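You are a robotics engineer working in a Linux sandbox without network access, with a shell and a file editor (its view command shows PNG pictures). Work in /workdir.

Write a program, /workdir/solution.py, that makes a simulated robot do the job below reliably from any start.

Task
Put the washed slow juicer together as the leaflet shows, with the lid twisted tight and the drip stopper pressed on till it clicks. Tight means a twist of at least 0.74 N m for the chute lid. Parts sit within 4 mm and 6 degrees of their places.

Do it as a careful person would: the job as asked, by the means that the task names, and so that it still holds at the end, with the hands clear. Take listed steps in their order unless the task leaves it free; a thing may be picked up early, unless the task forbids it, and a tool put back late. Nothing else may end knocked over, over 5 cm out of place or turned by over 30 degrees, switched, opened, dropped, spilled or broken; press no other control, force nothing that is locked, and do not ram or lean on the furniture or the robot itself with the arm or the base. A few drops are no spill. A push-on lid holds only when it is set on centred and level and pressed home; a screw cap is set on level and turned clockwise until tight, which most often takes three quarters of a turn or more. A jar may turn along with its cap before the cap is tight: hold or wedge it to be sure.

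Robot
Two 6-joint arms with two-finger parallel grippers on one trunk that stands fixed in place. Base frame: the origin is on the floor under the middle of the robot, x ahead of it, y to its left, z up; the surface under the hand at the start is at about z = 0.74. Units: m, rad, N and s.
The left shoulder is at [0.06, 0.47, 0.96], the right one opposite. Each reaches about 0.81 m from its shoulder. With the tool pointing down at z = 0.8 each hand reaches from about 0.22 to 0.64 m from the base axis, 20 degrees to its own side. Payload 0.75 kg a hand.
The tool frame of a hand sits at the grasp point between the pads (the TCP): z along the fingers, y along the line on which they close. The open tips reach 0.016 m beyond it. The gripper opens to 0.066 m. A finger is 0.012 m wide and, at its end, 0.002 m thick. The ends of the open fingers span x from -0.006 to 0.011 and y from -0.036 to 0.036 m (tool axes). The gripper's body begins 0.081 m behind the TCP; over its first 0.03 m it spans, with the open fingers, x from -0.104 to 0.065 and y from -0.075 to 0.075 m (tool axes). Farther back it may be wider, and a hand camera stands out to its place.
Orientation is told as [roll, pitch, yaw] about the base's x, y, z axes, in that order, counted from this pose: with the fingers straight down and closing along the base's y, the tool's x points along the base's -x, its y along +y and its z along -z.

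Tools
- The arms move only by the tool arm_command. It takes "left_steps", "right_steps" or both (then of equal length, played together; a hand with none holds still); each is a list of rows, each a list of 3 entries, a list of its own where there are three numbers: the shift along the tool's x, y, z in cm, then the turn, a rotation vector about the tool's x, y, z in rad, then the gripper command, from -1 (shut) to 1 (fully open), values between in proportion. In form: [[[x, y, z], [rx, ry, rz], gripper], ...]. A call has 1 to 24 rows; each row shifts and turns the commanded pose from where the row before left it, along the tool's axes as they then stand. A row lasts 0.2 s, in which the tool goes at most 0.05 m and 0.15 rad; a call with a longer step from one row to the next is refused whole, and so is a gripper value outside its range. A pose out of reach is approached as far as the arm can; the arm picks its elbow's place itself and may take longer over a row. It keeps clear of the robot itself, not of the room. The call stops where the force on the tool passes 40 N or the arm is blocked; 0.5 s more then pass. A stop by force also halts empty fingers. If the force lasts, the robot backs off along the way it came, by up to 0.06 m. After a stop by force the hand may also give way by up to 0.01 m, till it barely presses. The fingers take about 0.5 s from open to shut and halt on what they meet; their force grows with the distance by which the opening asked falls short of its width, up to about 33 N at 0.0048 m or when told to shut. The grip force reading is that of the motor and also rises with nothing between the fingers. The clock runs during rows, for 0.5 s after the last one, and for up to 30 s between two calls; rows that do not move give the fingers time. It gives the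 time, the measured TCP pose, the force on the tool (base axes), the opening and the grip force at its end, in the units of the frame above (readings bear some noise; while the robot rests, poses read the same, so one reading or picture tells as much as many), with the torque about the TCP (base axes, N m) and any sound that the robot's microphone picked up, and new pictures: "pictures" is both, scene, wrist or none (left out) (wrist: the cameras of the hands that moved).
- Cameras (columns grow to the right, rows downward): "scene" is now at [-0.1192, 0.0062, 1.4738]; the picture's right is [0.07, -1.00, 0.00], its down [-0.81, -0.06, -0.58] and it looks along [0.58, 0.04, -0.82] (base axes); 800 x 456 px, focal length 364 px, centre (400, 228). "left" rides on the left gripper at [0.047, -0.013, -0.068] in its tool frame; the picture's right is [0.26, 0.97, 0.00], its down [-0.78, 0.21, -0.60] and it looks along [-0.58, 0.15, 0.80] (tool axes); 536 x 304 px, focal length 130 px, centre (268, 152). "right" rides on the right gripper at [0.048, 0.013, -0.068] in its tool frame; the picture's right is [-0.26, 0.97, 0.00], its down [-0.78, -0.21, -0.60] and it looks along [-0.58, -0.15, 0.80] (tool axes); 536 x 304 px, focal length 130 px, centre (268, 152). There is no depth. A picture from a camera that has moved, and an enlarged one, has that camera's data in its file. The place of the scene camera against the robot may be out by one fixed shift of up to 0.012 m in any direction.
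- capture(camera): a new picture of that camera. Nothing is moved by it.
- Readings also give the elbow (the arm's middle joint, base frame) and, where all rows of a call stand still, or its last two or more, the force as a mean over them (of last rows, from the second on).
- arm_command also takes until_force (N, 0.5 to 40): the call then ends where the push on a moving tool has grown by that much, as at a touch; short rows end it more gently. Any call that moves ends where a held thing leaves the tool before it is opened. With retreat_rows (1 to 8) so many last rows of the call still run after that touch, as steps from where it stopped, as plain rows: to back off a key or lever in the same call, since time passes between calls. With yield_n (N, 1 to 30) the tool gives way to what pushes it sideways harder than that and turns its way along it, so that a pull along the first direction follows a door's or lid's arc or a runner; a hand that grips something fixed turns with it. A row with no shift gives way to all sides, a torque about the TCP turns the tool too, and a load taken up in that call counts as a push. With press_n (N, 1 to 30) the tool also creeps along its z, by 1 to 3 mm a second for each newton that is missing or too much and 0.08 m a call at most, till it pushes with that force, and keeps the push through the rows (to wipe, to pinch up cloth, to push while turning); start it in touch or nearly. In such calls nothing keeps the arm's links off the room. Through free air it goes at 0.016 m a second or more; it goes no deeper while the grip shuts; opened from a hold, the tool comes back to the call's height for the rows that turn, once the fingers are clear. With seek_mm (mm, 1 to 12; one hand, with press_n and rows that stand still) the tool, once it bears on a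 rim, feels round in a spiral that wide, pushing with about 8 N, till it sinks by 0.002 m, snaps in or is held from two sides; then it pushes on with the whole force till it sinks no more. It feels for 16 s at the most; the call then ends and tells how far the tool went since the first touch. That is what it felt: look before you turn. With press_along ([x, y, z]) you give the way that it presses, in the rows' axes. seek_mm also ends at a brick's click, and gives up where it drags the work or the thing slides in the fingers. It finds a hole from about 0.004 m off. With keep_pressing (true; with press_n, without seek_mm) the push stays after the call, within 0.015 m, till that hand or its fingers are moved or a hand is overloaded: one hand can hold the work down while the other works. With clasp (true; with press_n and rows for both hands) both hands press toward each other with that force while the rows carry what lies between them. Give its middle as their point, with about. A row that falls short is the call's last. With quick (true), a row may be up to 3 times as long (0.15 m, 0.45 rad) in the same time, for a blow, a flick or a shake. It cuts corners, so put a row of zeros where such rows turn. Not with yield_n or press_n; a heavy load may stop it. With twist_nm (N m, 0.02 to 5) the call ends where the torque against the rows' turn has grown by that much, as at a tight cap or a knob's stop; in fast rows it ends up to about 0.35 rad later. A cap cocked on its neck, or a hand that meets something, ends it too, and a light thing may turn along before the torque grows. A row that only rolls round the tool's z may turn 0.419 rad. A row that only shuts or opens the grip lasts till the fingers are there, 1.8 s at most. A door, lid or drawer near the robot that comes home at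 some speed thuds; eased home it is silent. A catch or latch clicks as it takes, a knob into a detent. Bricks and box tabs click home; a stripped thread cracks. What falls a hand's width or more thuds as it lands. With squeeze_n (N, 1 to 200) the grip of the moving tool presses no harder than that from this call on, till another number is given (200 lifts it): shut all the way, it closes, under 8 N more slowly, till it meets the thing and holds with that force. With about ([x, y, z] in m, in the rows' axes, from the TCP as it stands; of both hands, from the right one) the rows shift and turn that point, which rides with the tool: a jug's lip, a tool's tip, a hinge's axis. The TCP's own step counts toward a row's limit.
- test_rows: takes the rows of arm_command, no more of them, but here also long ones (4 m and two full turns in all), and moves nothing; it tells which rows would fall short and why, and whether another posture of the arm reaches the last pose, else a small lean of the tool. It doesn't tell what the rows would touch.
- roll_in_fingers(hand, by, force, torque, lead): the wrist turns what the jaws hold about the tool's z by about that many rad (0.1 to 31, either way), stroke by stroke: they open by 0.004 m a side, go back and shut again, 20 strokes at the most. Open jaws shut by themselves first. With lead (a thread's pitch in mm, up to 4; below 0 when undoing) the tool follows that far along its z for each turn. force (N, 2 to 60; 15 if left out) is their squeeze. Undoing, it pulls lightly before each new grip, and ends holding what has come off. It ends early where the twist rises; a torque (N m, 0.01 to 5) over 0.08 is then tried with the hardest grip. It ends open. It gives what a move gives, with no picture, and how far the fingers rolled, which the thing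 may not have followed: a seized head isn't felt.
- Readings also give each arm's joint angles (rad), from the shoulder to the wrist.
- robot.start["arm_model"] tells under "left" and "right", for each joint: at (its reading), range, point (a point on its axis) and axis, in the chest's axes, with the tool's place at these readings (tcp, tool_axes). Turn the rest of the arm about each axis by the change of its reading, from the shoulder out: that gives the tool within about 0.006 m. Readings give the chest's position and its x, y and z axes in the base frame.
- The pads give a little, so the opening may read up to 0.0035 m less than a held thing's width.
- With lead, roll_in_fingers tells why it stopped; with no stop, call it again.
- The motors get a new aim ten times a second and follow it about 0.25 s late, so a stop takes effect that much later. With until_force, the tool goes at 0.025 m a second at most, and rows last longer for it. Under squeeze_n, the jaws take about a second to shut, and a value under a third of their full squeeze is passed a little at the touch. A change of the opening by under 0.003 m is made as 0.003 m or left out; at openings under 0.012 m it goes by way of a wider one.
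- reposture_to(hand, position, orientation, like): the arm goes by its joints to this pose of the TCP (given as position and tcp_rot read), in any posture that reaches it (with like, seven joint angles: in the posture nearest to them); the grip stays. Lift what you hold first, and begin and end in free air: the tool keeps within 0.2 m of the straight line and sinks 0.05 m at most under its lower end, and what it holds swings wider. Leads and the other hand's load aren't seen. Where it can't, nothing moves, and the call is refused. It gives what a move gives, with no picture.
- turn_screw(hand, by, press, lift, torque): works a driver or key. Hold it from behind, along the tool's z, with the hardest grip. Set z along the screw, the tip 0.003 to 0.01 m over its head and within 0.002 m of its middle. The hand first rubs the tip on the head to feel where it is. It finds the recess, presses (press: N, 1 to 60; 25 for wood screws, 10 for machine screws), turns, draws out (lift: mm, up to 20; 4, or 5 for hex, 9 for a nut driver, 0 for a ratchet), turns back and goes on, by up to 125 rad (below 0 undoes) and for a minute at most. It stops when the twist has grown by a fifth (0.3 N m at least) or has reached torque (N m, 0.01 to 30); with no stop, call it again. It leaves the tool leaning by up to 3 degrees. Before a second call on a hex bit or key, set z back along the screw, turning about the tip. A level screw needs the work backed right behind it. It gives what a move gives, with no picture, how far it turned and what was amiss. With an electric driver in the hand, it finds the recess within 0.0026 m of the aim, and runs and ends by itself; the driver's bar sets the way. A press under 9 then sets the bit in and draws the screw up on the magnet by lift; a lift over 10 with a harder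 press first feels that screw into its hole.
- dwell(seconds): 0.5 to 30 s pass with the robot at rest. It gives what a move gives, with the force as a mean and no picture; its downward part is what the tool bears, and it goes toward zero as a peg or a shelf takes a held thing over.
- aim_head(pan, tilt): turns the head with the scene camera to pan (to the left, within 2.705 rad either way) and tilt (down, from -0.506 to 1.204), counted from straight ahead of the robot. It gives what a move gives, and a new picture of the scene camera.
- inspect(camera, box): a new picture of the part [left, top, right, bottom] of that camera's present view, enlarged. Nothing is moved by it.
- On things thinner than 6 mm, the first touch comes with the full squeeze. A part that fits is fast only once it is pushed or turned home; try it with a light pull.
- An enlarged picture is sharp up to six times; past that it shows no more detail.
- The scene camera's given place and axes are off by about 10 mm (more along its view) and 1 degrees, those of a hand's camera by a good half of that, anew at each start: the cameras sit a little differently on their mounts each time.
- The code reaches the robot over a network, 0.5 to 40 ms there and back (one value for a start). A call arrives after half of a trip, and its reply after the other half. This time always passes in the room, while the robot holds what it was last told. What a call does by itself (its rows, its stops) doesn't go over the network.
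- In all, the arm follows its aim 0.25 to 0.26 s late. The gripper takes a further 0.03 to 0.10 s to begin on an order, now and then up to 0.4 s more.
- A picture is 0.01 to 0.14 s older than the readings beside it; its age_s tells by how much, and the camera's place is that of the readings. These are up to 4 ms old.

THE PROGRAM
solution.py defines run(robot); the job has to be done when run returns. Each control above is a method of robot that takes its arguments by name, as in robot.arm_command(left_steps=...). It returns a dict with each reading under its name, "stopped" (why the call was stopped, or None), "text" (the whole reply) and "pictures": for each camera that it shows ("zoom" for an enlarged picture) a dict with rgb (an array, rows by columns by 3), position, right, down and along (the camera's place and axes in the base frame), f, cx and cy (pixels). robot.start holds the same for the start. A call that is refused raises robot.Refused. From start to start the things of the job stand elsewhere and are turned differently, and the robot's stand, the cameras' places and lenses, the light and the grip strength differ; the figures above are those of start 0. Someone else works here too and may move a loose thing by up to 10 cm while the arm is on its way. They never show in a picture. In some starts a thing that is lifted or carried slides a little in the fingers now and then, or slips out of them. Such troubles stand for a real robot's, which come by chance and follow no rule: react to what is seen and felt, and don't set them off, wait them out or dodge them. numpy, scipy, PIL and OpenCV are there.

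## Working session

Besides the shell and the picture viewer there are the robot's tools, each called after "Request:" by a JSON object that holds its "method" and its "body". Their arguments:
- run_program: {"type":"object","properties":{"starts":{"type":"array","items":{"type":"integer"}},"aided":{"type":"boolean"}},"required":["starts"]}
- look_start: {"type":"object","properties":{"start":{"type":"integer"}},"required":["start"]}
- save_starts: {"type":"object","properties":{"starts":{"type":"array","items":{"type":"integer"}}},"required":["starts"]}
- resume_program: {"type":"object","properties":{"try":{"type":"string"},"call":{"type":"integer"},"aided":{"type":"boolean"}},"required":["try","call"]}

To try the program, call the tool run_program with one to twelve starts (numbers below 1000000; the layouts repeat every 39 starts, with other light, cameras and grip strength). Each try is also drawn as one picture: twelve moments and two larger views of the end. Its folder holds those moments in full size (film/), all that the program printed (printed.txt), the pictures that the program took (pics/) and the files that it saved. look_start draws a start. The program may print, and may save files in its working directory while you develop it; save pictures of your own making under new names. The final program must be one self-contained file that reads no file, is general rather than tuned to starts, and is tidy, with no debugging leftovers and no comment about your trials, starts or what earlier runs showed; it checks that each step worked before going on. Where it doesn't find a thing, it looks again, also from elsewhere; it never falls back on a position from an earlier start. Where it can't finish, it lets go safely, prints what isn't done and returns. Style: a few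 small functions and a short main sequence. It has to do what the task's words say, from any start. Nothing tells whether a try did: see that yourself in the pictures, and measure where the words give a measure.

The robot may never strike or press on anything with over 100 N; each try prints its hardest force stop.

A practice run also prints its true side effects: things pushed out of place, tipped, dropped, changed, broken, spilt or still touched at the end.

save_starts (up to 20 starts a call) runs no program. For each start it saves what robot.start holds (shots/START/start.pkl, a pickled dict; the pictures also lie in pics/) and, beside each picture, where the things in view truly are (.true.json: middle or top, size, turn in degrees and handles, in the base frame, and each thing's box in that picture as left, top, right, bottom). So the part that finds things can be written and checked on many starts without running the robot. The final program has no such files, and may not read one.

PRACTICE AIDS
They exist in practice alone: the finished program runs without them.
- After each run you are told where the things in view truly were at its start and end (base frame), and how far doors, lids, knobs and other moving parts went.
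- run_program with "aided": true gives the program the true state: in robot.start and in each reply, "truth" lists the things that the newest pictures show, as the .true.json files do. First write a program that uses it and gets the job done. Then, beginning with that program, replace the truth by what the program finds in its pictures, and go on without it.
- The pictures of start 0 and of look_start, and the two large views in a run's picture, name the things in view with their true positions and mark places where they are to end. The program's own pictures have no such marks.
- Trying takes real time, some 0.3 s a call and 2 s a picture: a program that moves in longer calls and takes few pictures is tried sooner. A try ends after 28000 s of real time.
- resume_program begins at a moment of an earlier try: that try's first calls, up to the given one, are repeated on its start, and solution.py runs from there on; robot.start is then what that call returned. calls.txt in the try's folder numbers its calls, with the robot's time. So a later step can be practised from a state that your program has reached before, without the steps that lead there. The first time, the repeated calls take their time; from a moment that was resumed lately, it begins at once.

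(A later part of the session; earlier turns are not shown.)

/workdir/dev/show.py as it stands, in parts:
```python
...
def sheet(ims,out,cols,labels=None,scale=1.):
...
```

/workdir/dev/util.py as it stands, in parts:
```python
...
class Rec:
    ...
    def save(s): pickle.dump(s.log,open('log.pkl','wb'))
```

```bash
cd /workdir; ls; ls runs | tail -15; ls runs/041_start25 runs/041_start25/pics | head -80; cat runs/041_start25/printed.txt
```

```text
dev
pics
runs
shots
solution.py
src
start0
view
036_start135
037_start126
038_start135
039_start126
040_start135
041_start20
041_start21
041_start22
041_start23
041_start24
041_start25
041_start26
041_start27
041_start28
041_start29
runs/041_start25:
calls.txt
film
film.png
pics
printed.txt
solution.py

runs/041_start25/pics:
000_left.json
000_left.png
000_right.json
000_right.png
000_scene.json
000_scene.png
004_scene.json
004_scene.png
005_zoom.json
005_zoom.png
006_zoom.json
006_zoom.png
007_zoom.json
007_zoom.png
009_zoom.json
009_zoom.png
010_zoom.json
010_zoom.png
011_zoom.json
011_zoom.png
012_zoom.json
012_zoom.png
013_zoom.json
013_zoom.png
014_zoom.json
014_zoom.png
015_zoom.json
015_zoom.png
016_zoom.json
016_zoom.png
017_zoom.json
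017_zoom.png
018_zoom.json
018_zoom.png
019_zoom.json
019_zoom.png
020_zoom.json
020_zoom.png
021_zoom.json
021_zoom.png
022_zoom.json
022_zoom.png
024_zoom.json
024_zoom.png
025_zoom.json
025_zoom.png
026_zoom.json
026_zoom.png
028_zoom.json
028_zoom.png
029_zoom.json
029_zoom.png
031_zoom.json
031_zoom.png
033_zoom.json
033_zoom.png
036_zoom.json
036_zoom.png
037_zoom.json
037_zoom.png
038_zoom.json
038_zoom.png
040_zoom.json
040_zoom.png
041_zoom.json
041_zoom.png
042_zoom.json
042_zoom.png
045_zoom.json
045_zoom.png
046_zoom.json
Stopped: the pot is not seen in the fingers; the right arm was stopped: stopped in row 12 (right hand): the held thing left the tool; the commanded pose is now the measured one; there is no room to put the pot down. Not done: pot, beaker, sieve, drum, stopper, seal, cage, basket, auger, lid, hopper, pusher.
```

```bash
cd /workdir; cat src/i_work.py src/k_main.py
```

```text
# ---------------------------------------------------------------- moving one part

GENTLE = 6  # N, the squeeze for rubber
FEELERS = np.array([(0, 0, 0), (-1.5, 0, 0), (1.5, 0, 0), (0, 1.5, 0), (0, -1.5, 0)]) * MM


def misfit(part, seat):
    """How far a part is from a seat: sideways and upward in mm, and turned in degrees."""
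    off = inv(seat) @ part.T
    turned = np.linalg.norm(untwist(off)[3:]) if part.name == "drum" else lean_of(off)
    return np.array([np.linalg.norm(off[:2, 3]) / MM, off[2, 3] / MM, turned / DEG])


def is_seated(scene, part):
    return (np.abs(misfit(part, scene.seat(part.name))) < [4.5, 4, 5]).all()


def look_in_hand(scene, arm, doubt=HELD, seat=None):
    """Look at the held part, twice if need be: it may slide just as the pictures are taken."""
    for _ in range(2):
        if shares := scene.look(arm, arm.held, (doubt, SLID), seat):
            return shares
    raise Trouble(f"the {arm.held.name} is not seen in the fingers")


def sight(scene, arm, part):
    """Look at a part that the hand is near. Returns how far the two were off from what was thought."""
    before = inv(part.T) @ arm.hand.T
    if not scene.look(arm, part, [((5, 5, 0.3), (0, 0, 2))] if stands(part) else [SEATED, CAUGHT, ASKEW]):
        scene.lose(part)
        raise Trouble(f"the {part.name} is not where it was")
    return arm.miss(part.T @ before)


def reach_for(scene, plan, part, goal, standoff=STANDOFF):
    """Bring the fingers to a tool pose at a part, looking on the way. Returns that pose as it was last seen."""
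    arm, arm.hold, goal = plan.arm, plan.hold, inv(part.T) @ goal
    scene.travel(arm, backed_off(part.T @ goal, plan.hold, standoff))
    surprise = sight(scene, arm, part)
    if sight(scene, arm, part) > 4 * MM:
        raise Trouble(f"the {part.name} does not keep still")
    for by in (0.03, 0.015):
        if surprise > 2.5 * MM:
            arm.glide(backed_off(part.T @ goal, plan.hold, by))
            surprise = sight(scene, arm, part)
    goal = part.T @ goal
    arm.glide(backed_off(goal, plan.hold, 0.8 * arm.miss(goal)), goal)
    arm.trim(goal, (1 if plan.hold.grip.soft else 1.5) * MM, touching=True)
    return goal


def grasp(arm, part):
    grip = arm.hold.grip
    arm.set_opening(0, squeeze_n=GENTLE if grip.soft else 200)
    if not max(grip.width - 9, 0.8) * MM < arm.width < (grip.width + 3) * MM:
        raise Trouble(f"the fingers missed the {part.name}")


def pick_up(scene, part, plan):
    arm = plan.arm
    arm.opening = wide(plan.hold.grip)
    reach_for(scene, plan, part, plan.take)
    grasp(arm, part)
    part.attach(arm.hand)
    arm.held = part
    if part.name == "seal":
        part.shape = [Squashed(piece, part.local[Y, :3]) for piece in part.shape]
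    arm.glide(halted(arm.hand.T, 40))
    look_in_hand(scene, arm, ((2,) * 3, (4,) * 3))


def aim(plan, seat, *halt):
    """The tool pose that holds the part, as it now sits in the fingers, at a halt over a seat."""
    part = plan.arm.held
    heading = 0 if part.name == "drum" else yaw_of(inv(seat) @ plan.put @ part.local)
    return halted(seat @ spin(Z, heading) @ inv(part.local), *halt)


def line_up(scene, plan, seat, height, back, within):
    """Look and correct at a halt, until the held part is over its seat."""
    arm, base = plan.arm, scene.parts["base"]
    for _ in range(5):
        juicer = [share for body, share in look_in_hand(scene, arm, seat=seat).items() if base in body.chain()]
        if max(juicer, default=1) < 0.3 and np.linalg.norm((seat[:3, 3] - base.p)[:2]) < 0.12:
            raise Trouble("the juicer is not where it was")
        target = aim(plan, seat, height, back)
        off = apply(target, arm.held.local[:3, 3]) - arm.held.p
        if np.linalg.norm(off * [1, 1, 0.3]) < within * MM:
            return
        if arm.miss(target) > 4 * MM:
            arm.glide(target)
        arm.trim(target, 0.7 * within * MM, touching=True)


def lower(scene, plan, seat, place):
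    """Bring the held part down onto its seat, or as near as the fingers get. If it catches, try a little aside."""
    arm = plan.arm
    halts = [(max(height, plan.drop), back, within) for height, back, within in place.halts]
    scene.travel(arm, aim(plan, seat, *halts[0]))
    line_up(scene, plan, seat, *halts[0])
    for halt in halts[1:]:
        arm.glide(aim(plan, seat, *halt), pace=0.3)
        line_up(scene, plan, seat, *halt)
    if halts[-1][0] == plan.drop:
        return
    for tries, aside in enumerate(FEELERS):
        guess = shifted(seat, aside)
        if tries:
            arm.glide(aim(plan, guess, *halts[-1]), pace=0.3)
            line_up(scene, plan, guess, *halts[-1])
        for height in np.linspace(halts[-1][0], plan.drop, 3)[1:]:
            arm.glide(aim(plan, guess, height), pace=0.2, touching=True)
            arm.trim(aim(plan, guess, height), 1.3 * MM, touching=True)
        scene.look(arm, arm.held, [((1,) * 3, (2,) * 3), SLID])
        if (misfit(arm.held, seat) - (0, plan.drop, 0) < place.leeway).all():
            return
    arm.glide(aim(plan, seat, *halts[0]), pace=0.3)
    raise Trouble(f"the {arm.held.name} does not go down onto its seat")


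def let_go(arm, by=0.055):
    """Open the fingers and draw them back."""
    if arm.held:
        release(arm.held)
    arm.set_opening(min(OPEN, max(loose(arm.hold.grip), arm.width + 4 * MM)))
    hold, arm.held, arm.hold = arm.hold, None, None
    arm.glide(backed_off(arm.hand.T, hold, by))


def find_on_seat(scene, part, seat, arm=None):
    """Look for a part on its seat or caught above it: with the head camera, and with an arm's if one is there."""
    def is_at(T, doubt):
        part.local = T
        return scene.look(arm, part, [doubt]) if arm else scene.see(part, doubt)

    last = part.local
    if is_at(seat, SEATED):
        return True
    view = scene.view(arm, np.r_[bounds(part), bounds(part) + 0.05 * UP], 3 if arm else 6)
    if any(is_at(T, CAUGHT) for T in perches(view, part, seat)):
        return True
    part.local = last
    return False


def set_down(scene, plan, seat, place):
    """Put the held part on a seat, and see where it has come to rest."""
    part = plan.arm.held
    lower(scene, plan, seat, place)
    if not plan.drop:
        plan.arm.relax()
    let_go(plan.arm)
    if not find_on_seat(scene, part, seat, plan.arm):
        scene.lose(part)


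def free_spots(scene, part):
    """A few places on the table, handy for both arms, with room for a part."""
    taken = cKDTree(np.concatenate([apply(other.T, hull_of(other.name).surface(0.01))[:, :2]
                                    for other in scene.parts.values() if other is not part]))
    spots = grid((0.26, -0.5), (0.56, 0.5), 0.03)
    spare = taken.query(spots[:, :2])[0] - hull_of(part.name).size
    costs = np.linalg.norm(np.abs(spots) - (0.36, 0.15, 0), axis=1) - 4 * np.minimum(spare, 0.05)
    costs[spare < 0.012] = np.inf
    for _ in range(5):
        if np.isfinite(costs.min()):
            spot = spots[costs.argmin()]
            costs[np.linalg.norm(spots - spot, axis=1) < 0.12] = np.inf
            yield pose(spot + TABLE * UP) @ spin(Z, yaw_of(scene.parts["base"].T))


def laid(name, spot, arm):
    """The pose of a part that lies on its side at a spot, its top towards an arm."""
    towards = unit((arm.shoulder - spot[:3, 3]) * [1, 1, 0])
    rest = min(fallen(name), key=lambda T: lean_of(T) - 0.1 * towards @ T[:3, 2])
    return shifted(rest, spot[:3, 3] - rest[:3, :3] @ hull_of(name).middle * [1, 1, 0])


def make_room(scene, part):
    """A move that takes a neighbour on the table out of this part's way."""
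    def distance(point):
        return np.linalg.norm(point - part.p)

    for other in sorted(scene.parts.values(), key=lambda other: distance(other.p)):
        if other is not part and other.name in PLACES and stands(other) and distance(other.p) < 0.16:
            for spot in (spot for spot in free_spots(scene, other) if distance(spot[:3, 3]) > 0.18):
                if plan := plan_move(scene.rooms(other), other.name, other.T, spot, ON_TABLE):
                    return other, plan, spot, ON_TABLE
    raise Trouble(f"no grasp takes the {part.name} to its place")


def plan_part(scene, part):
    """The next move for a part: to its seat; failing that, to a spot from where it can be taken better."""
    plan_for = functools.partial(plan_move, scene.rooms(part), part.name)
    seat, place = scene.seat(part.name), PLACES[part.name]
    if plan := plan_for(part.T, seat, place):
        return part, plan, seat, place
    spots = list(free_spots(scene, part))
    for spot in spots:
        if (plan := plan_for(part.T, spot, ON_TABLE)) and plan_for(spot, seat, place):
            return part, plan, spot, ON_TABLE
    for spot, arm in itertools.product(spots if lean_of(part.T) > 20 * DEG else (), scene.arms):
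        lying = laid(part.name, spot, arm)
        if (plan := plan_for(part.T, lying, ON_TABLE)) and plan_for(lying, spot, ON_TABLE):
            return part, plan, lying, ON_TABLE
    return make_room(scene, part)


def move(scene, part, plan, seat, place):
    pick_up(scene, part, plan)
    set_down(scene, plan, seat, place)


def put_aside(scene, arm):
    """Stand the held part on a free spot of the table."""
    part = arm.held
    scene.look(arm, part, [HELD, SLID])
    hold, room = arm.hold._replace(pose=inv(part.local)), scene.rooms(part)[scene.arms.index(arm)]
    arm.glide(arm.links(raised(arm, arm.q, 0.06))[2])
    for spot in free_spots(scene, part):
        puts = spot @ ROUND[:1 if part.name == "drum" else None] @ hold.pose
        put = cheapest(puts, np.maximum(arm.strain(puts), arm.strain(backed_off(puts, hold))),
                       lambda T: putting(room, hold, T, ON_TABLE))[1]
        if put is not None:
            scene.travel(arm, halted(put, 30))
            scene.look(arm, part, [HELD, SLID])
            arm.glide(halted(put, -1), pace=0.2, touching=True)
            arm.relax()
            return let_go(arm)
    raise Trouble(f"there is no room to put the {part.name} down")
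# ---------------------------------------------------------------- the job

LOOKOUTS = [(0.27, 0.3), (0.27, 0.08), (0.5, 0.2), (0.27, 0.5)]  # from where a hand sees what the head does not
FASTEN = {"stopper": press_stopper, "lid": twist_lid}


def survey(scene):
    """Find the parts, and learn how the cameras and the arms truly sit."""
    for arm in scene.arms:
        arm.follow([arm.joints(scene.parking(arm))])
    scene.lenses["scene"] = scene.robot.aim_head(pan=0, tilt=0.9)["pictures"]["scene"]
    scene.head.local = camera_pose(scene.lenses["scene"])
    scene.find_all()
    scene.calibrate_head()
    for arm in scene.arms:
        parked = scene.view_fingers(arm)
        scene.travel(arm, pose((0.36, 0.3 * arm.side, 0.96)) @ spin(Z, -0.5 * arm.side) @ spin(Y, -0.35) @ DOWN)
        scene.calibrate_mount(arm, [parked, scene.view_fingers(arm)])
        scene.look(arm)
        scene.park(arm)


def recover(scene, view, name):
    """Find a part that is missing: on its seat, or where the table has changed, or anywhere."""
    if (part := scene.lost.get(name)) and name in scene.last_seen:
        near = name in PLACES and PLACES[name].on in scene.parts and misfit(part, scene.seat(name))[0] < 80
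        there = near and find_on_seat(scene, part, scene.seat(name))
        news = view.since(scene.last_seen[name], scene.blockers())
        if not (there and is_seated(scene, part)) and (finds := trace(news, name)):
            found = scene.choose(finds)
            if not (there and explains(news, part) > 0.7 * explains(news, found)) and scene.confirm(found):
                return True
        if there:
            return scene.confirm(part, closely=False)
    return scene.find(view, name)


def take_stock(scene, name):
    """Look the table over, find what has moved or fallen, and make sure of this part and of the base."""
    view = scene.overview()
    for part in [part for part in scene.parts.values() if not part.parent and part.p[2] < TABLE + 0.01]:
        if not (part.name == "base" and scene.track(view, part)) and has_gone(view, part):
            scene.lose(part)
    for missing in [other for other in SHAPES if other not in scene.parts]:
        recover(scene, view, missing)
    scene.last_seen.update(dict.fromkeys(scene.parts, view))
    locate(scene, "base")
    return locate(scene, name)


def locate(scene, name):
    if name not in scene.parts:
        look_around(scene, name)
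    return scene.parts[name]


def look_around(scene, name):
    """Search for a part with the hand cameras."""
    for (x, y), arm in itertools.product(LOOKOUTS, scene.arms):
        scene.travel(arm, pose((x, y * arm.side, 0.98)) @ spin(Y, -1.8 * (x - 0.27)) @ DOWN)
        scene.look(arm)
        area = (np.array([x + 0.03, y * arm.side]) + [[-0.15], [0.15]]).clip(*WORKTOP)
        view = scene.view(arm, np.array(box(*area.T, [TABLE])), 2)
        found = scene.find(view, name, area) or scene.find(view, name, area, down=True)
        scene.park(arm)
        if found:
            return
    if not scene.find(scene.overview(), name, down=True):
        raise Trouble(f"the {name} is not to be found")


def clear_hands(scene):
    """Put down what is held, let go, and take both arms out of the way."""
    for arm in scene.arms:
        if arm.held:
            arm.set_opening(0)
            put_aside(scene, arm) if arm.width > 0.8 * MM else scene.lose(arm.held)
        if arm.hold:
            let_go(arm)
        scene.park(arm)


def fit_part(scene, name):
    """Do one step of the leaflet. Each round begins with a look, so the last one checks the result."""
    troubles, fastened = collections.Counter(), name not in FASTEN
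    for _ in range(10):
        try:
            clear_hands(scene)
            part = take_stock(scene, name)
            if hangs(scene, part):
                tamp_seal(scene)
            elif not is_seated(scene, part):
                move(scene, *plan_part(scene, part))
            elif not fastened:
                FASTEN[name](scene)
                fastened = True
            else:
                return part.attach(scene.parts[PLACES[name].on])
        except (Trouble, scene.robot.Refused) as trouble:
            troubles[str(trouble)] += 1
            if troubles[str(trouble)] == 3:
                break
    raise Trouble("; ".join(troubles) or f"the {name} does not stay in its place")


def run(robot):
    scene, steps = Scene(robot), list(PLACES)
    try:
        survey(scene)
        while steps:
            fit_part(scene, steps[0])
            steps.pop(0)
        print("The juicer is put together.")
    except (Trouble, robot.Refused) as trouble:
        print(f"Stopped: {trouble}. Not done: {', '.join(steps)}.")
        with contextlib.suppress(Trouble, robot.Refused):
            clear_hands(scene)
```

View /workdir/runs/041_start25/film.png

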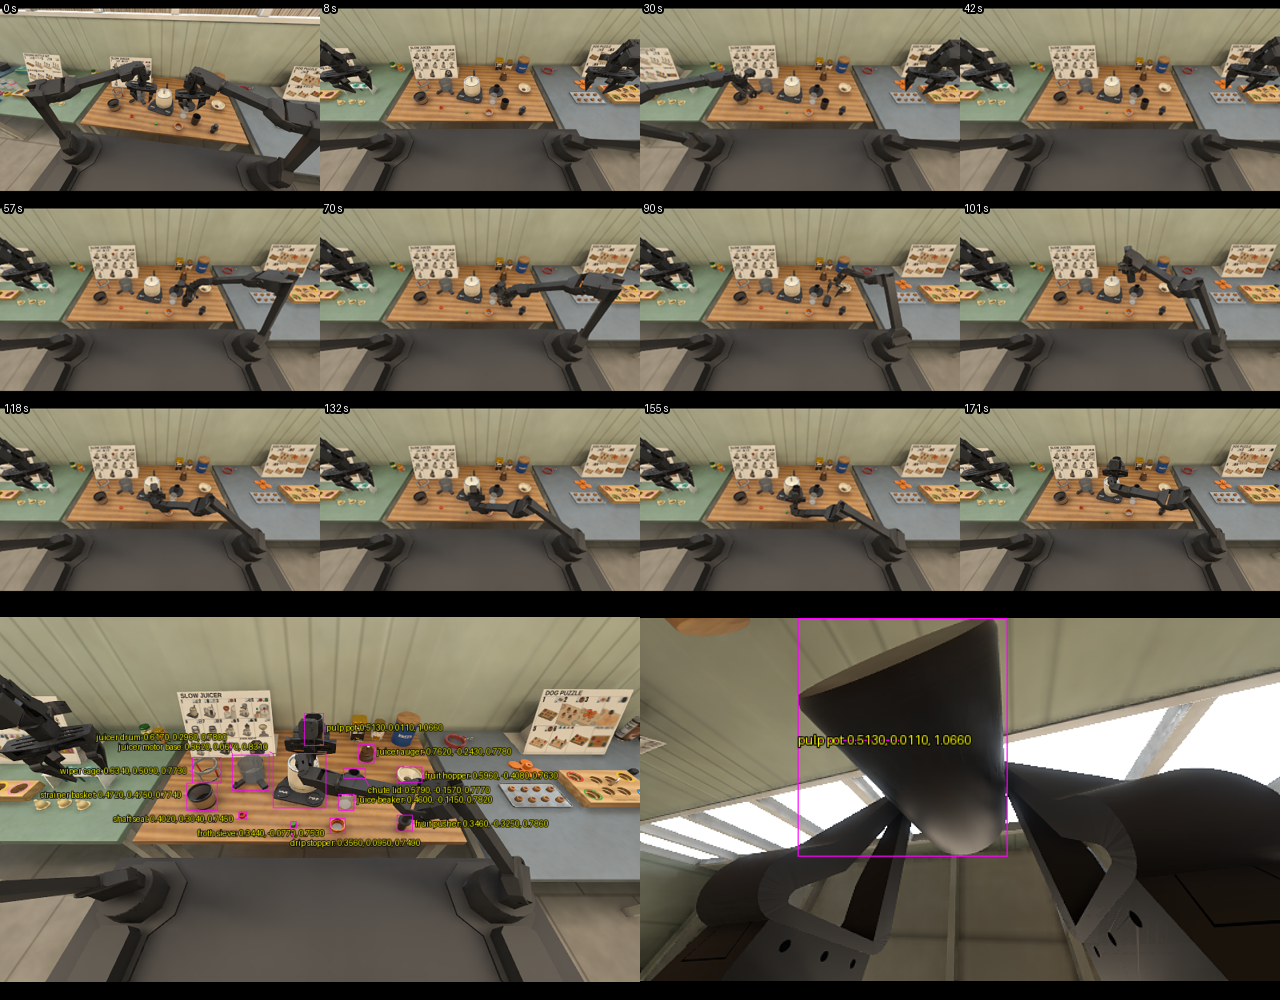

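```bash
cd /workdir; cut -c1-220 runs/041_start25/calls.txt | sed -n 40,200p; ls runs/041_start25/pics | grep png | sed -n 28,200p | tr '\n' ' '
```

```text
40 46.2 s inspect
41 46.7 s inspect
42 46.8 s inspect
43 48.4 s arm_command
44 48.4 s inspect
45 48.5 s inspect
46 49.9 s arm_command
47 49.9 s inspect
48 50.1 s inspect
49 51.5 s arm_command
50 52.2 s arm_command
51 53.0 s arm_command
52 53.7 s arm_command
53 54.4 s arm_command
54 56.1 s arm_command
55 57.4 s arm_command
56 57.4 s inspect
57 57.6 s inspect
58 61.8 s arm_command
59 61.8 s inspect
60 61.9 s inspect
61 62.6 s inspect
62 62.8 s inspect
63 64.4 s arm_command
64 64.4 s inspect
65 64.6 s inspect
66 66.9 s arm_command
67 70.3 s arm_command
68 71.2 s arm_command
69 72.5 s arm_command
70 74.1 s arm_command
71 77.5 s arm_command
72 77.6 s inspect
73 77.6 s inspect
74 78.4 s inspect
75 84.6 s inspect
76 85.1 s inspect
77 89.7 s arm_command
78 89.7 s inspect
79 89.8 s inspect
80 90.3 s inspect
81 90.4 s inspect
82 91.9 s arm_command
83 92.0 s inspect
84 92.1 s inspect
85 93.6 s arm_command
86 94.7 s arm_command
87 96.1 s arm_command
88 96.1 s inspect
89 96.2 s inspect
90 100.6 s arm_command
91 104.1 s arm_command
92 104.1 s inspect
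93 104.3 s inspect
94 105.9 s arm_command
95 106.0 s inspect
96 106.1 s inspect
97 107.3 s arm_command
98 108.0 s arm_command
99 108.8 s arm_command
100 109.5 s arm_command
101 110.2 s arm_command
102 110.3 s inspect
103 110.4 s inspect
104 111.9 s arm_command
105 112.7 s arm_command
106 113.4 s arm_command
107 113.4 s inspect
108 113.6 s inspect
109 115.0 s arm_command
110 115.0 s inspect
111 115.1 s inspect
112 116.5 s arm_command
113 117.2 s arm_command
114 118.0 s arm_command
115 118.7 s arm_command
116 119.4 s arm_command
117 119.5 s inspect
118 119.6 s inspect
119 120.8 s arm_command
120 121.6 s arm_command
121 122.3 s arm_command
122 123.0 s arm_command
123 123.8 s arm_command
124 124.7 s arm_command
125 125.6 s arm_command
126 126.3 s arm_command
127 127.0 s arm_command
128 127.8 s arm_command
129 128.9 s arm_command
130 129.7 s arm_command
131 130.4 s arm_command
132 131.1 s arm_command
133 131.9 s arm_command
134 131.9 s inspect
135 132.1 s inspect
136 134.6 s arm_command
137 134.6 s inspect
138 134.7 s inspect
139 136.0 s arm_command
140 136.8 s arm_command
141 136.8 s inspect
142 136.9 s inspect
143 138.2 s arm_command
144 138.2 s inspect
145 138.3 s inspect
146 139.5 s arm_command
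147 139.5 s inspect
148 139.7 s inspect
149 141.2 s arm_command
150 141.9 s arm_command
151 142.7 s arm_command
152 143.4 s arm_command
153 144.2 s arm_command
154 145.1 s arm_command
155 145.8 s arm_command
156 146.7 s arm_command
157 147.4 s arm_command
158 148.2 s arm_command
159 148.2 s inspect
160 148.3 s inspect
161 150.6 s arm_command
162 150.7 s inspect
163 150.8 s inspect
164 153.1 s arm_command
165 153.8 s arm_command
166 154.6 s arm_command
167 155.3 s arm_command
168 156.1 s arm_command
169 156.1 s inspect
170 156.2 s inspect
171 157.0 s inspect
172 157.2 s inspect
173 158.9 s arm_command
174 158.9 s inspect
175 159.0 s inspect
176 161.4 s arm_command
177 162.4 s arm_command
178 162.4 s inspect
179 162.6 s inspect
180 164.6 s arm_command
181 165.6 s arm_command
182 165.6 s inspect
183 165.8 s inspect
184 167.8 s arm_command
185 168.7 s arm_command
186 168.8 s inspect
187 168.9 s inspect
188 171.1 s arm_command
033_zoom.png 036_zoom.png 037_zoom.png 038_zoom.png 040_zoom.png 041_zoom.png 042_zoom.png 045_zoom.png 046_zoom.png 047_zoom.png 048_zoom.png 051_zoom.png 052_zoom.png 054_zoom.png 055_zoom.png 065_zoom.png 066_zoom.png 068_zoom.png 069_zoom.png 070_zoom.png 072_zoom.png 074_zoom.png 075_zoom.png 084_zoom.png 085_zoom.png 086_zoom.png 087_zoom.png 089_zoom.png 092_zoom.png 093_zoom.png 094_zoom.png 095_zoom.png 097_zoom.png 098_zoom.png 103_zoom.png 104_zoom.png 108_zoom.png 109_zoom.png 111_zoom.png 113_zoom.png 119_zoom.png 120_zoom.png 125_zoom.png 126_zoom.png 128_zoom.png 129_zoom.png 136_zoom.png 137_zoom.png 155_zoom.png 156_zoom.png 158_zoom.png 159_zoom.png 162_zoom.png 163_zoom.png 165_zoom.png 166_zoom.png 169_zoom.png 170_zoom.png 182_zoom.png 183_zoom.png 185_zoom.png 186_zoom.png 193_zoom.png 194_zoom.png 195_zoom.png 196_zoom.png 198_zoom.png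 199_zoom.png 202_zoom.png 203_zoom.png 207_zoom.png 208_zoom.png 211_zoom.png 212_zoom.png 
```

```bash
cd /workdir; cat > dev/sheet.py <<'EOF'
import sys, glob, os
from PIL import Image, ImageDraw
run=sys.argv[1]; lo=int(sys.argv[2]); hi=int(sys.argv[3]); cols=int(sys.argv[4]) if len(sys.argv)>4 else 6
fs=[f for f in sorted(glob.glob(f'runs/{run}/pics/*.png')) if lo<=int(os.path.basename(f)[:3])<=hi]
W=1500//cols; H=int(W*0.75)
im=Image.new('RGB',(W*cols,H*((len(fs)+cols-1)//cols)))
for i,f in enumerate(fs):
    p=Image.open(f).convert('RGB'); p.thumbnail((W,H)); im.paste(p,(i%cols*W,i//cols*H)); ImageDraw.Draw(im).text((i%cols*W+2,i//cols*H+2),os.path.basename(f)[:3],fill=(255,255,0))
im.save('view/sheet.jpg',quality=88); print(im.size,len(fs))
EOF
python3 dev/sheet.py 041_start25 45 129 7
```

```text
(1498, 960) 39
```

View /workdir/view/sheet.jpg

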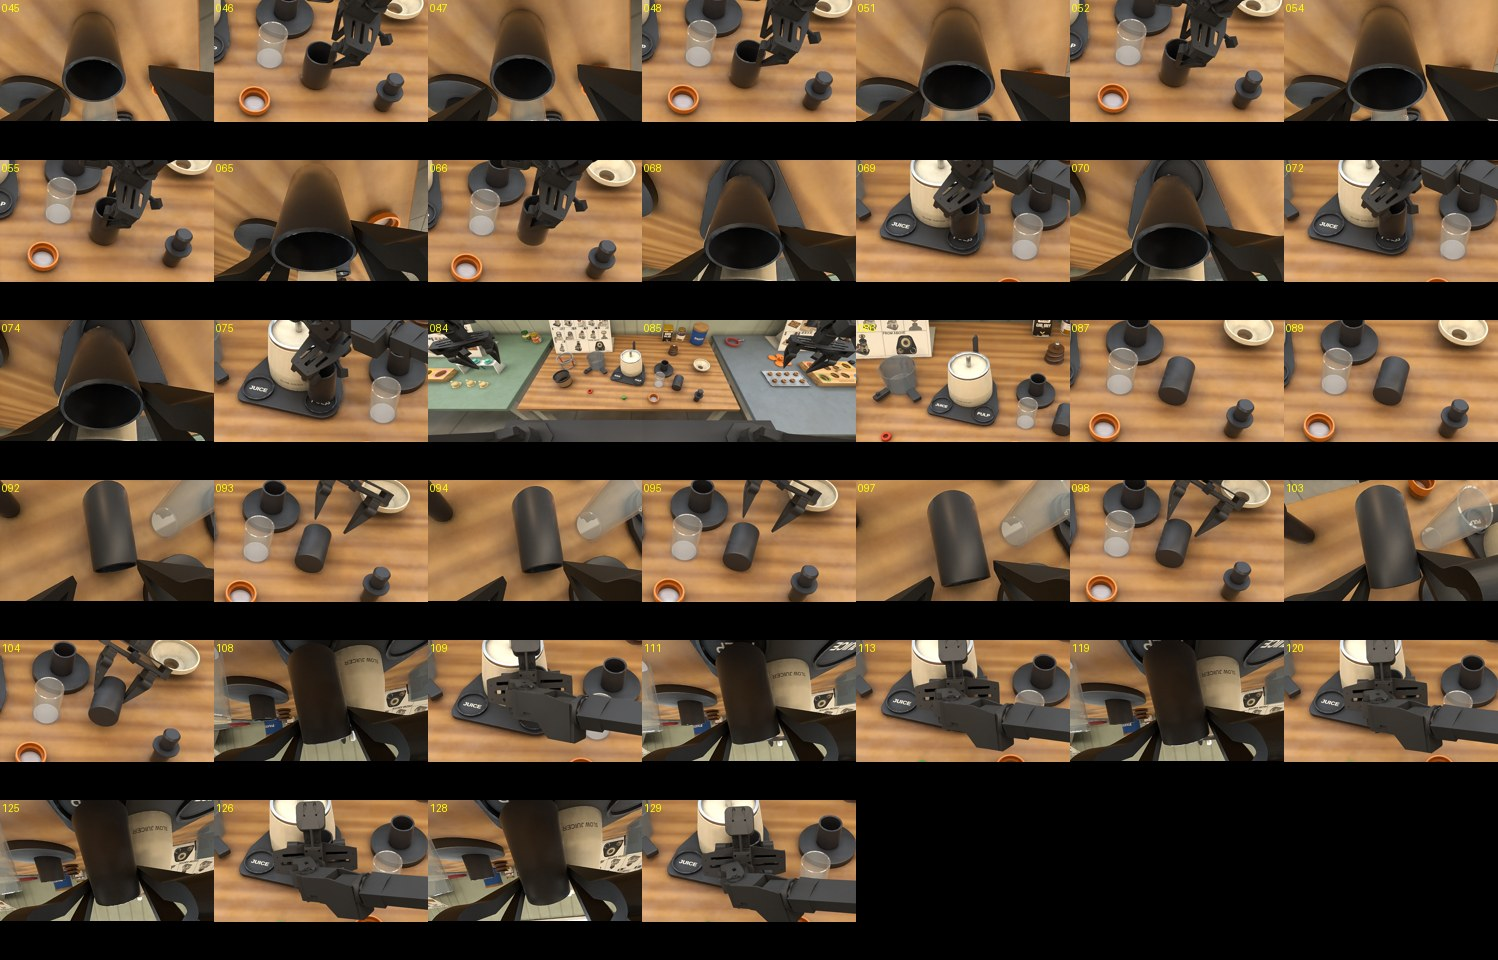

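```bash
cd /workdir; python3 dev/sheet.py 041_start25 136 220 6
```

```text
(1500, 935) 28
```

View /workdir/view/sheet.jpg

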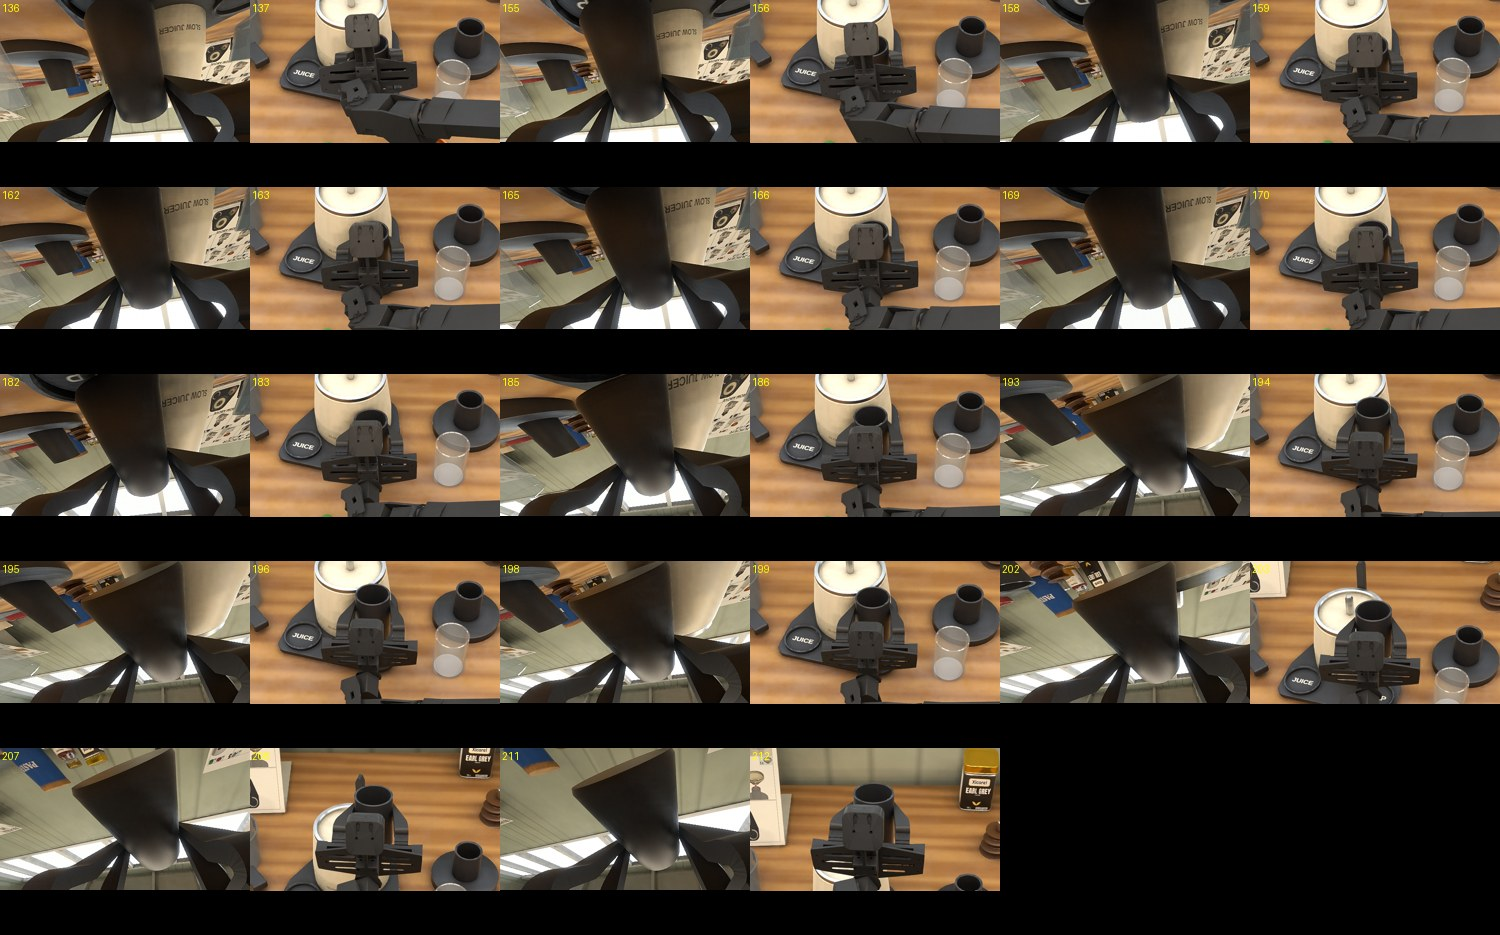

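```bash
cd /workdir; cat src/h_eyes.py; cat dev/main_log.py
```

```text
# ---------------------------------------------------------------- the scene

def release(part):
    part.attach(None)
    part.shape = SHAPES[part.name]


class Scene:
    """The robot, its cameras, and what is known about the parts."""

    def __init__(self, robot):
        self.robot = robot
        self.arms = [Arm(robot, "left", 1), Arm(robot, "right", -1)]
        self.trunk = Frame(shape=TRUNK)
        self.brink = Frame(pose((0.014, 0, 0)), shape=TRUNK[:1])  # as far as the trunk may hide the table from the head
        self.head = Frame()
        self.lenses = dict(robot.start["pictures"])
        self.parts = {}
        self.lost = {}  # parts that have gone from where they were last seen
        self.last_seen = {}  # for each part, the last overview in which its place was known

    def bodies(self):
        return [self.trunk, *self.parts.values(), *(body for arm in self.arms for body in arm.bodies)]

    def blockers(self, arm=None):
        """What may hide things from an arm's camera, or from the head's."""
        return [body for body in self.bodies() if body not in arm.bodies[:3]] if arm else [*self.bodies(), self.brink]

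    def rooms(self, part):
        """What is in each arm's way when it handles this part."""
        others = [self.trunk, *(other for other in self.parts.values() if other is not part)]
        return [Room(arm, others, max(part.p[0], self.parts["base"].p[0] + 0.03) + 0.11) for arm in self.arms]

    def seat(self, name):
        under = self.parts[PLACES[name].on].T
        return pose(apply(under, np.array(PLACES[name].seat) * MM)) @ spin(Z, yaw_of(under))

    def view(self, arm, points=None, most=6):
        """A picture of the head camera, or of an arm's, enlarged to take in these points."""
        name, camera = (arm.name, arm.camera) if arm else ("scene", self.head)
        lens = self.lenses[name]
        size = np.array(lens["rgb"].shape[1::-1])
        low, high, columns = np.zeros(2), size, (0, None)
        if points is not None:
            x = apply(inv(camera.T), points)
            uv = (lens["f"] * x[:, :2] / np.maximum(x[:, 2:], 0.01) + size / 2).clip(0, size)
            half = size / 2 * np.clip((np.ptp(uv, axis=0) / size).max() * 1.1 + 0.04, 1 / most, 1)
            middle = ((uv.min(0) + uv.max(0)) / 2).clip(half, size - half)
            low, high = middle - half, middle + half
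            if not arm:
                left, right = (np.sort(uv[:, 0])[[0, -1]] - low[0]) * size[0] / (2 * half[0])
                columns = max(int(left) - 90, 0), int(right) + 90
        reply = self.robot.inspect(camera=name, box=[*low.tolist(), *high.tolist()])
        return View(reply["pictures"]["zoom"], camera, self.blockers(arm), columns)

    def overview(self):
        """The whole table, in two enlarged pictures of the head camera side by side."""
        height, width = self.lenses["scene"]["rgb"].shape[:2]
        areas = [[u, height / 4, u + width / 2, 3 * height / 4] for u in (0, width / 2)]
        halves = [self.robot.inspect(camera="scene", box=area)["pictures"]["zoom"] for area in areas]
        return View(dict(halves[0], rgb=np.hstack([half["rgb"] for half in halves])), self.head, self.blockers())

    def near(self, view, point, radius):
        return [part for part in self.parts.values()
                if np.linalg.norm((part.p - point)[:2]) < radius and view.inside(view.project(bounds(part))).any()]

    def look(self, arm, part=None, doubts=(), seat=None):
        """Fit the hand's pose, and a part's, to new pictures; the part is allowed each doubt in turn until it is seen,
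        and the hand more each time. Returns the share of each body's edges that was found, or nothing."""
        points = [apply(arm.hand.T, np.array(box((0,), (-1, 1), (0, 1))) * [0, arm.width / 2, 0.016])]
        if part:
            points += [apply(T, hull_of(part.name).corners) for T in (part.T, seat) if T is not None]
        points = np.concatenate(points)
        wrist, head = self.view(arm, points if part else None, 3), self.view(None, points)
        sights = [(wrist, self.near(wrist, arm.hand.p, 0.2 if part else 0.45)),
                  (head, self.near(head, arm.hand.p, 0.15) * bool(part) + arm.fingers)]
        pivot = inv(part.local)[:3, 3] if part and part is arm.held else (0, 0, 0)
        for free in [{part: loosely(part, *doubt, pivot)} for doubt in doubts] or [{}]:
            before = {frame: frame.local for frame in free}
            shares, left = fit(sights, {arm.hand: arm.hand_doubt(), **free})
            seen = any(shows(shares, body) for body in ([part] if part else list(shares)))
            if seen and not (part and has_gone(wrist, part, 0.25)):
                arm.learn(left[:6, :6])
                return shares
            for frame, local in before.items():
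                frame.local = local
            arm.pose_bodies()
            arm.doubt[:6, :6] += np.diag(2 * WANDER) ** 2
        return None

    def see(self, part, doubt):
        """Fit a part, with the drum if that sits on it, to a close picture of the head. Says whether it is seen."""
        free = {part: loosely(part, *doubt)}
        if (drum := self.parts.get("drum")) and drum.parent is part:
            free[drum] = loosely(drum, (0.7, 0.7, 0.4), (0.7, 0.7, 2))
        before = {frame: frame.local for frame in free}
        view = self.view(None, np.concatenate([bounds(body) for body in free]))
        seen = shows(fit([(view, list(free))], free)[0], part)
        for frame in () if seen else free:
            frame.local = before[frame]
        return seen

    def track(self, view, base):
        """Fit the base anew with all that sits on it, as it may have been pushed. Says whether it is seen."""
        before, riders = base.local, [part for part in self.parts.values() if base in part.chain()]
        for mm in (12, 50, 50):
            for share in (1, 0.2):
                fit([(view, riders)], {base: loosely(base, (share * mm, share * mm, 0), (0, 0, 10))})
            if not has_gone(view, base) and self.see(base, STANDING):
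                return True
            base.local = before
        return False

    def orient(self, part):
        """Give a keyed part the heading at which most of its edges are met in a close picture."""
        turned = [Frame(T, shape=part.shape, name=part.name) for T in part.T @ spin(Z, np.arange(0, 360, 4) * DEG)]
        view = self.view(None, np.concatenate([bounds(guess) for guess in turned]))
        scores = [np.sum(agreement(*view.meets(guess, step=9, alone=True), 6) - 0.3) for guess in turned]
        part.local = turned[np.argmax(scores)].local

    def lose(self, part):
        release(part)
        self.lost[part.name] = self.parts.pop(part.name)

    def choose(self, finds):
        """Of several guesses at a part, the one that a close picture bears out best. It may also lean on something."""
        view = self.view(None, np.concatenate([bounds(found) for found in finds]))
        tries = [(found, STANDING) for found in finds if stands(found)] + [(copy.copy(found), ASKEW) for found in finds]
        for found, doubt in tries:
            fit([(view, [found])], {found: loosely(found, *doubt)})
        return max(tries, key=lambda entry: explains(view, entry[0]) * (1 if entry[1] is STANDING else 0.85))[0]

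    def confirm(self, found, closely=True):
        """Take note of where a part was found, if a close picture bears it out."""
        if closely and found.name in KEYED and stands(found):
            self.orient(found)
        if closely and not self.see(found, STANDING if stands(found) else FALLEN):
            return False
        self.parts[found.name] = self.lost.pop(found.name, found)
        self.parts[found.name].local = found.local
        return True

    def find(self, view, name, area=WORKTOP, down=False):
        """Search a view for a part that stands on the table, or has fallen down there."""
        others = [part for part in self.parts.values() if not part.parent]
        view.blockers = [body for body in view.blockers if body.name not in SHAPES] + others
        score, found = search(view, name, area, down, others)
        return score > (0.6 if down else 0.45) and self.confirm(found, closely=view.camera is self.head)

    def find_all(self):
        """The first search. The surest finds are taken first, so that no part is mistaken for another."""
        view = self.overview()
        finds = {name: search(view, name, WORKTOP) for name in SHAPES}
        for name, (score, part) in sorted(finds.items(), key=lambda entry: -entry[1][0]):
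            if score < 0.7 or clashes(part, self.parts.values()):
                score, part = search(view, name, WORKTOP, others=self.parts.values())
            if score > 0.45:
                self.parts[name], self.last_seen[name] = part, view
                view.blockers.append(part)

    def calibrate_head(self):
        """The parts stand upright on the table: that tells how the head camera truly sits."""
        views = {part: self.view(None, bounds(part)) for part in self.parts.values()}
        for part, view in views.items():
            fit([(view, [part])], {part: loosely(part, (3, 3, 0), (0, 0, 3))})
        free = {part: loosely(part, (40, 40, 0), (0, 0, 3)) for part in views}
        sights = [(view, [part]) for part, view in views.items()]
        for _ in range(3):
            shares = fit(sights, {self.head: spread(8, 1), **free}, search=False)[0]
        for name, part in list(self.parts.items()):
            if name in KEYED:
                self.orient(part)
            if not (self.see(part, STANDING) if name in KEYED else shows(shares, part)):
                del self.parts[name]

    def view_fingers(self, arm):
        return self.view(arm, apply(arm.hand.T, fingertips(OPEN)), 2)

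    def calibrate_mount(self, arm, views):
        """The fingers tell how the camera truly sits on the hand."""
        given, fits = arm.camera.local, []
        for along in np.arange(-32, 33, 8) * MM:
            arm.camera.local = given @ pose(along * UP)
            shares = fit([(view, arm.fingers) for view in views], {arm.camera: spread(6, 0.5)})[0]
            fits.append((sum(shares.values()) - 5 * abs(along), arm.camera.local))
        arm.camera.local = max(fits, key=lambda entry: entry[0])[1]

    def travel(self, arm, target):
        others = [body for body in self.bodies() if body not in (*arm.bodies, arm.held)]
        room = Room(arm, others, max(0.56, target[0, 3], arm.hand.p[0], (arm.held or arm.hand).p[0]) + 0.12)
        arm.follow(plan_way(room, arm.joints(target)))

    def parking(self, arm):
        return pose((0.27, 0.56 * arm.side, 1.1)) @ spin(Z, 0.4 * arm.side) @ DOWN

    def park(self, arm):
        if arm.miss(self.parking(arm)) > 0.05:
            self.travel(arm, self.parking(arm))
_run,_fit_part,_survey,_cal,_Scene=run,fit_part,survey,Scene.calibrate_head,Scene
def fit_part(scene,name):
    if TODO and name not in TODO or name in SKIP: return
    save_state(scene,name); _fit_part(scene,name); log('DONE',name,misfit(scene.parts[name],scene.seat(name)),'| true',tr(name))
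def cal(scene):
    global QUIET
    log('found',list(scene.parts)); h=scene.head.local; _cal(scene); QUIET=False; log('head',untwist(inv(h)@scene.head.local)/([MM]*3+[DEG]*3))
    for p in scene.parts.values(): log(est(p),'| true',tr(p.name))
Scene.calibrate_head=cal
SKIP=[]
def run(robot):
    global TR,QUIET,Scene,survey
    TR=robot=Traced(robot); QUIET=not RESUME
    try:
        if RESUME:
            path=find_state(robot,RESUME); scene=load_state(robot,path); Scene=lambda r:scene; survey=lambda s:None
            SKIP.extend(list(PLACES)[:list(PLACES).index(RESUME)])
        _run(robot)
        if robot.start.get('truth'): robot.inspect(camera='scene',box=[250,80,560,257]); log('END',' | '.join(n+' '+str(tr(n)) for n in SHAPES))
        log('cpu %.0f'%time.process_time())
    except Exception:
        log(traceback.format_exc()); print(traceback.format_exc()[-600:])
```

```bash
cd /workdir; ls runs/041_start29/pics | grep png | tr '\n' ' ' | sed 's/_zoom.png//g'; python3 dev/sheet.py 041_start29 70 220 8; cut -c1-100 runs/041_start29/calls.txt | sed -n 60,180p | grep arm_ | tr '\n' ';'
```

```text
000_left.png 000_right.png 000_scene.png 004_scene.png 005 006 007 009 010 011 012 013 014 015 016 017 018 019 020 021 023 024 025 026 029 030 031 033 036 037 038 040 041 042 045 046 047 048 051 052 056 057 060 061 064 065 067 068 076 077 082 083 086 087 088 089 090 091 094 095 096 097 102 103 111 112 113 114 116 119 120 125 126 127 130 131 132 136 137 138 142 143 144 148 149 150 154 155 156 159 160 165 166 167 170 171 172 175 176 177 181 182 183 187 188 189 193 194 195 198 199 (1496, 1120) 63
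61 61.4 s arm_command;62 62.3 s arm_command;63 63.0 s arm_command;64 63.8 s arm_command;65 64.5 s arm_command;66 65.2 s arm_command;69 66.5 s arm_command;70 67.6 s arm_command;71 69.1 s arm_command;74 73.7 s arm_command;81 80.5 s arm_command;86 83.0 s arm_command;87 84.7 s arm_command;88 86.1 s arm_command;91 90.1 s arm_command;92 91.0 s arm_command;93 92.3 s arm_command;94 93.8 s arm_command;95 97.7 s arm_command;101 115.0 s arm_command;104 117.2 s arm_command;105 118.7 s arm_command;106 122.2 s arm_command;110 135.8 s arm_command;114 142.1 s arm_command;115 144.7 s arm_command;119 151.1 s arm_command;120 155.0 s arm_command;124 162.6 s arm_command;125 166.4 s arm_command;129 173.8 s arm_command;130 177.2 s arm_command;134 181.6 s arm_command;135 185.6 s arm_command;138 187.0 s arm_command;139 188.5 s arm_command;140 192.1 s arm_command;144 210.9 s arm_command;148 217.7 s arm_command;149 220.4 s arm_command;153 227.2 s arm_command;154 231.1 s arm_command;158 239.4 s arm_command;159 243.2 s arm_command;163 251.8 s arm_command;164 255.2 s arm_command;168 260.0 s arm_command;169 264.4 s arm_command;172 266.0 s arm_command;173 267.6 s arm_command;174 271.4 s arm_command;
```

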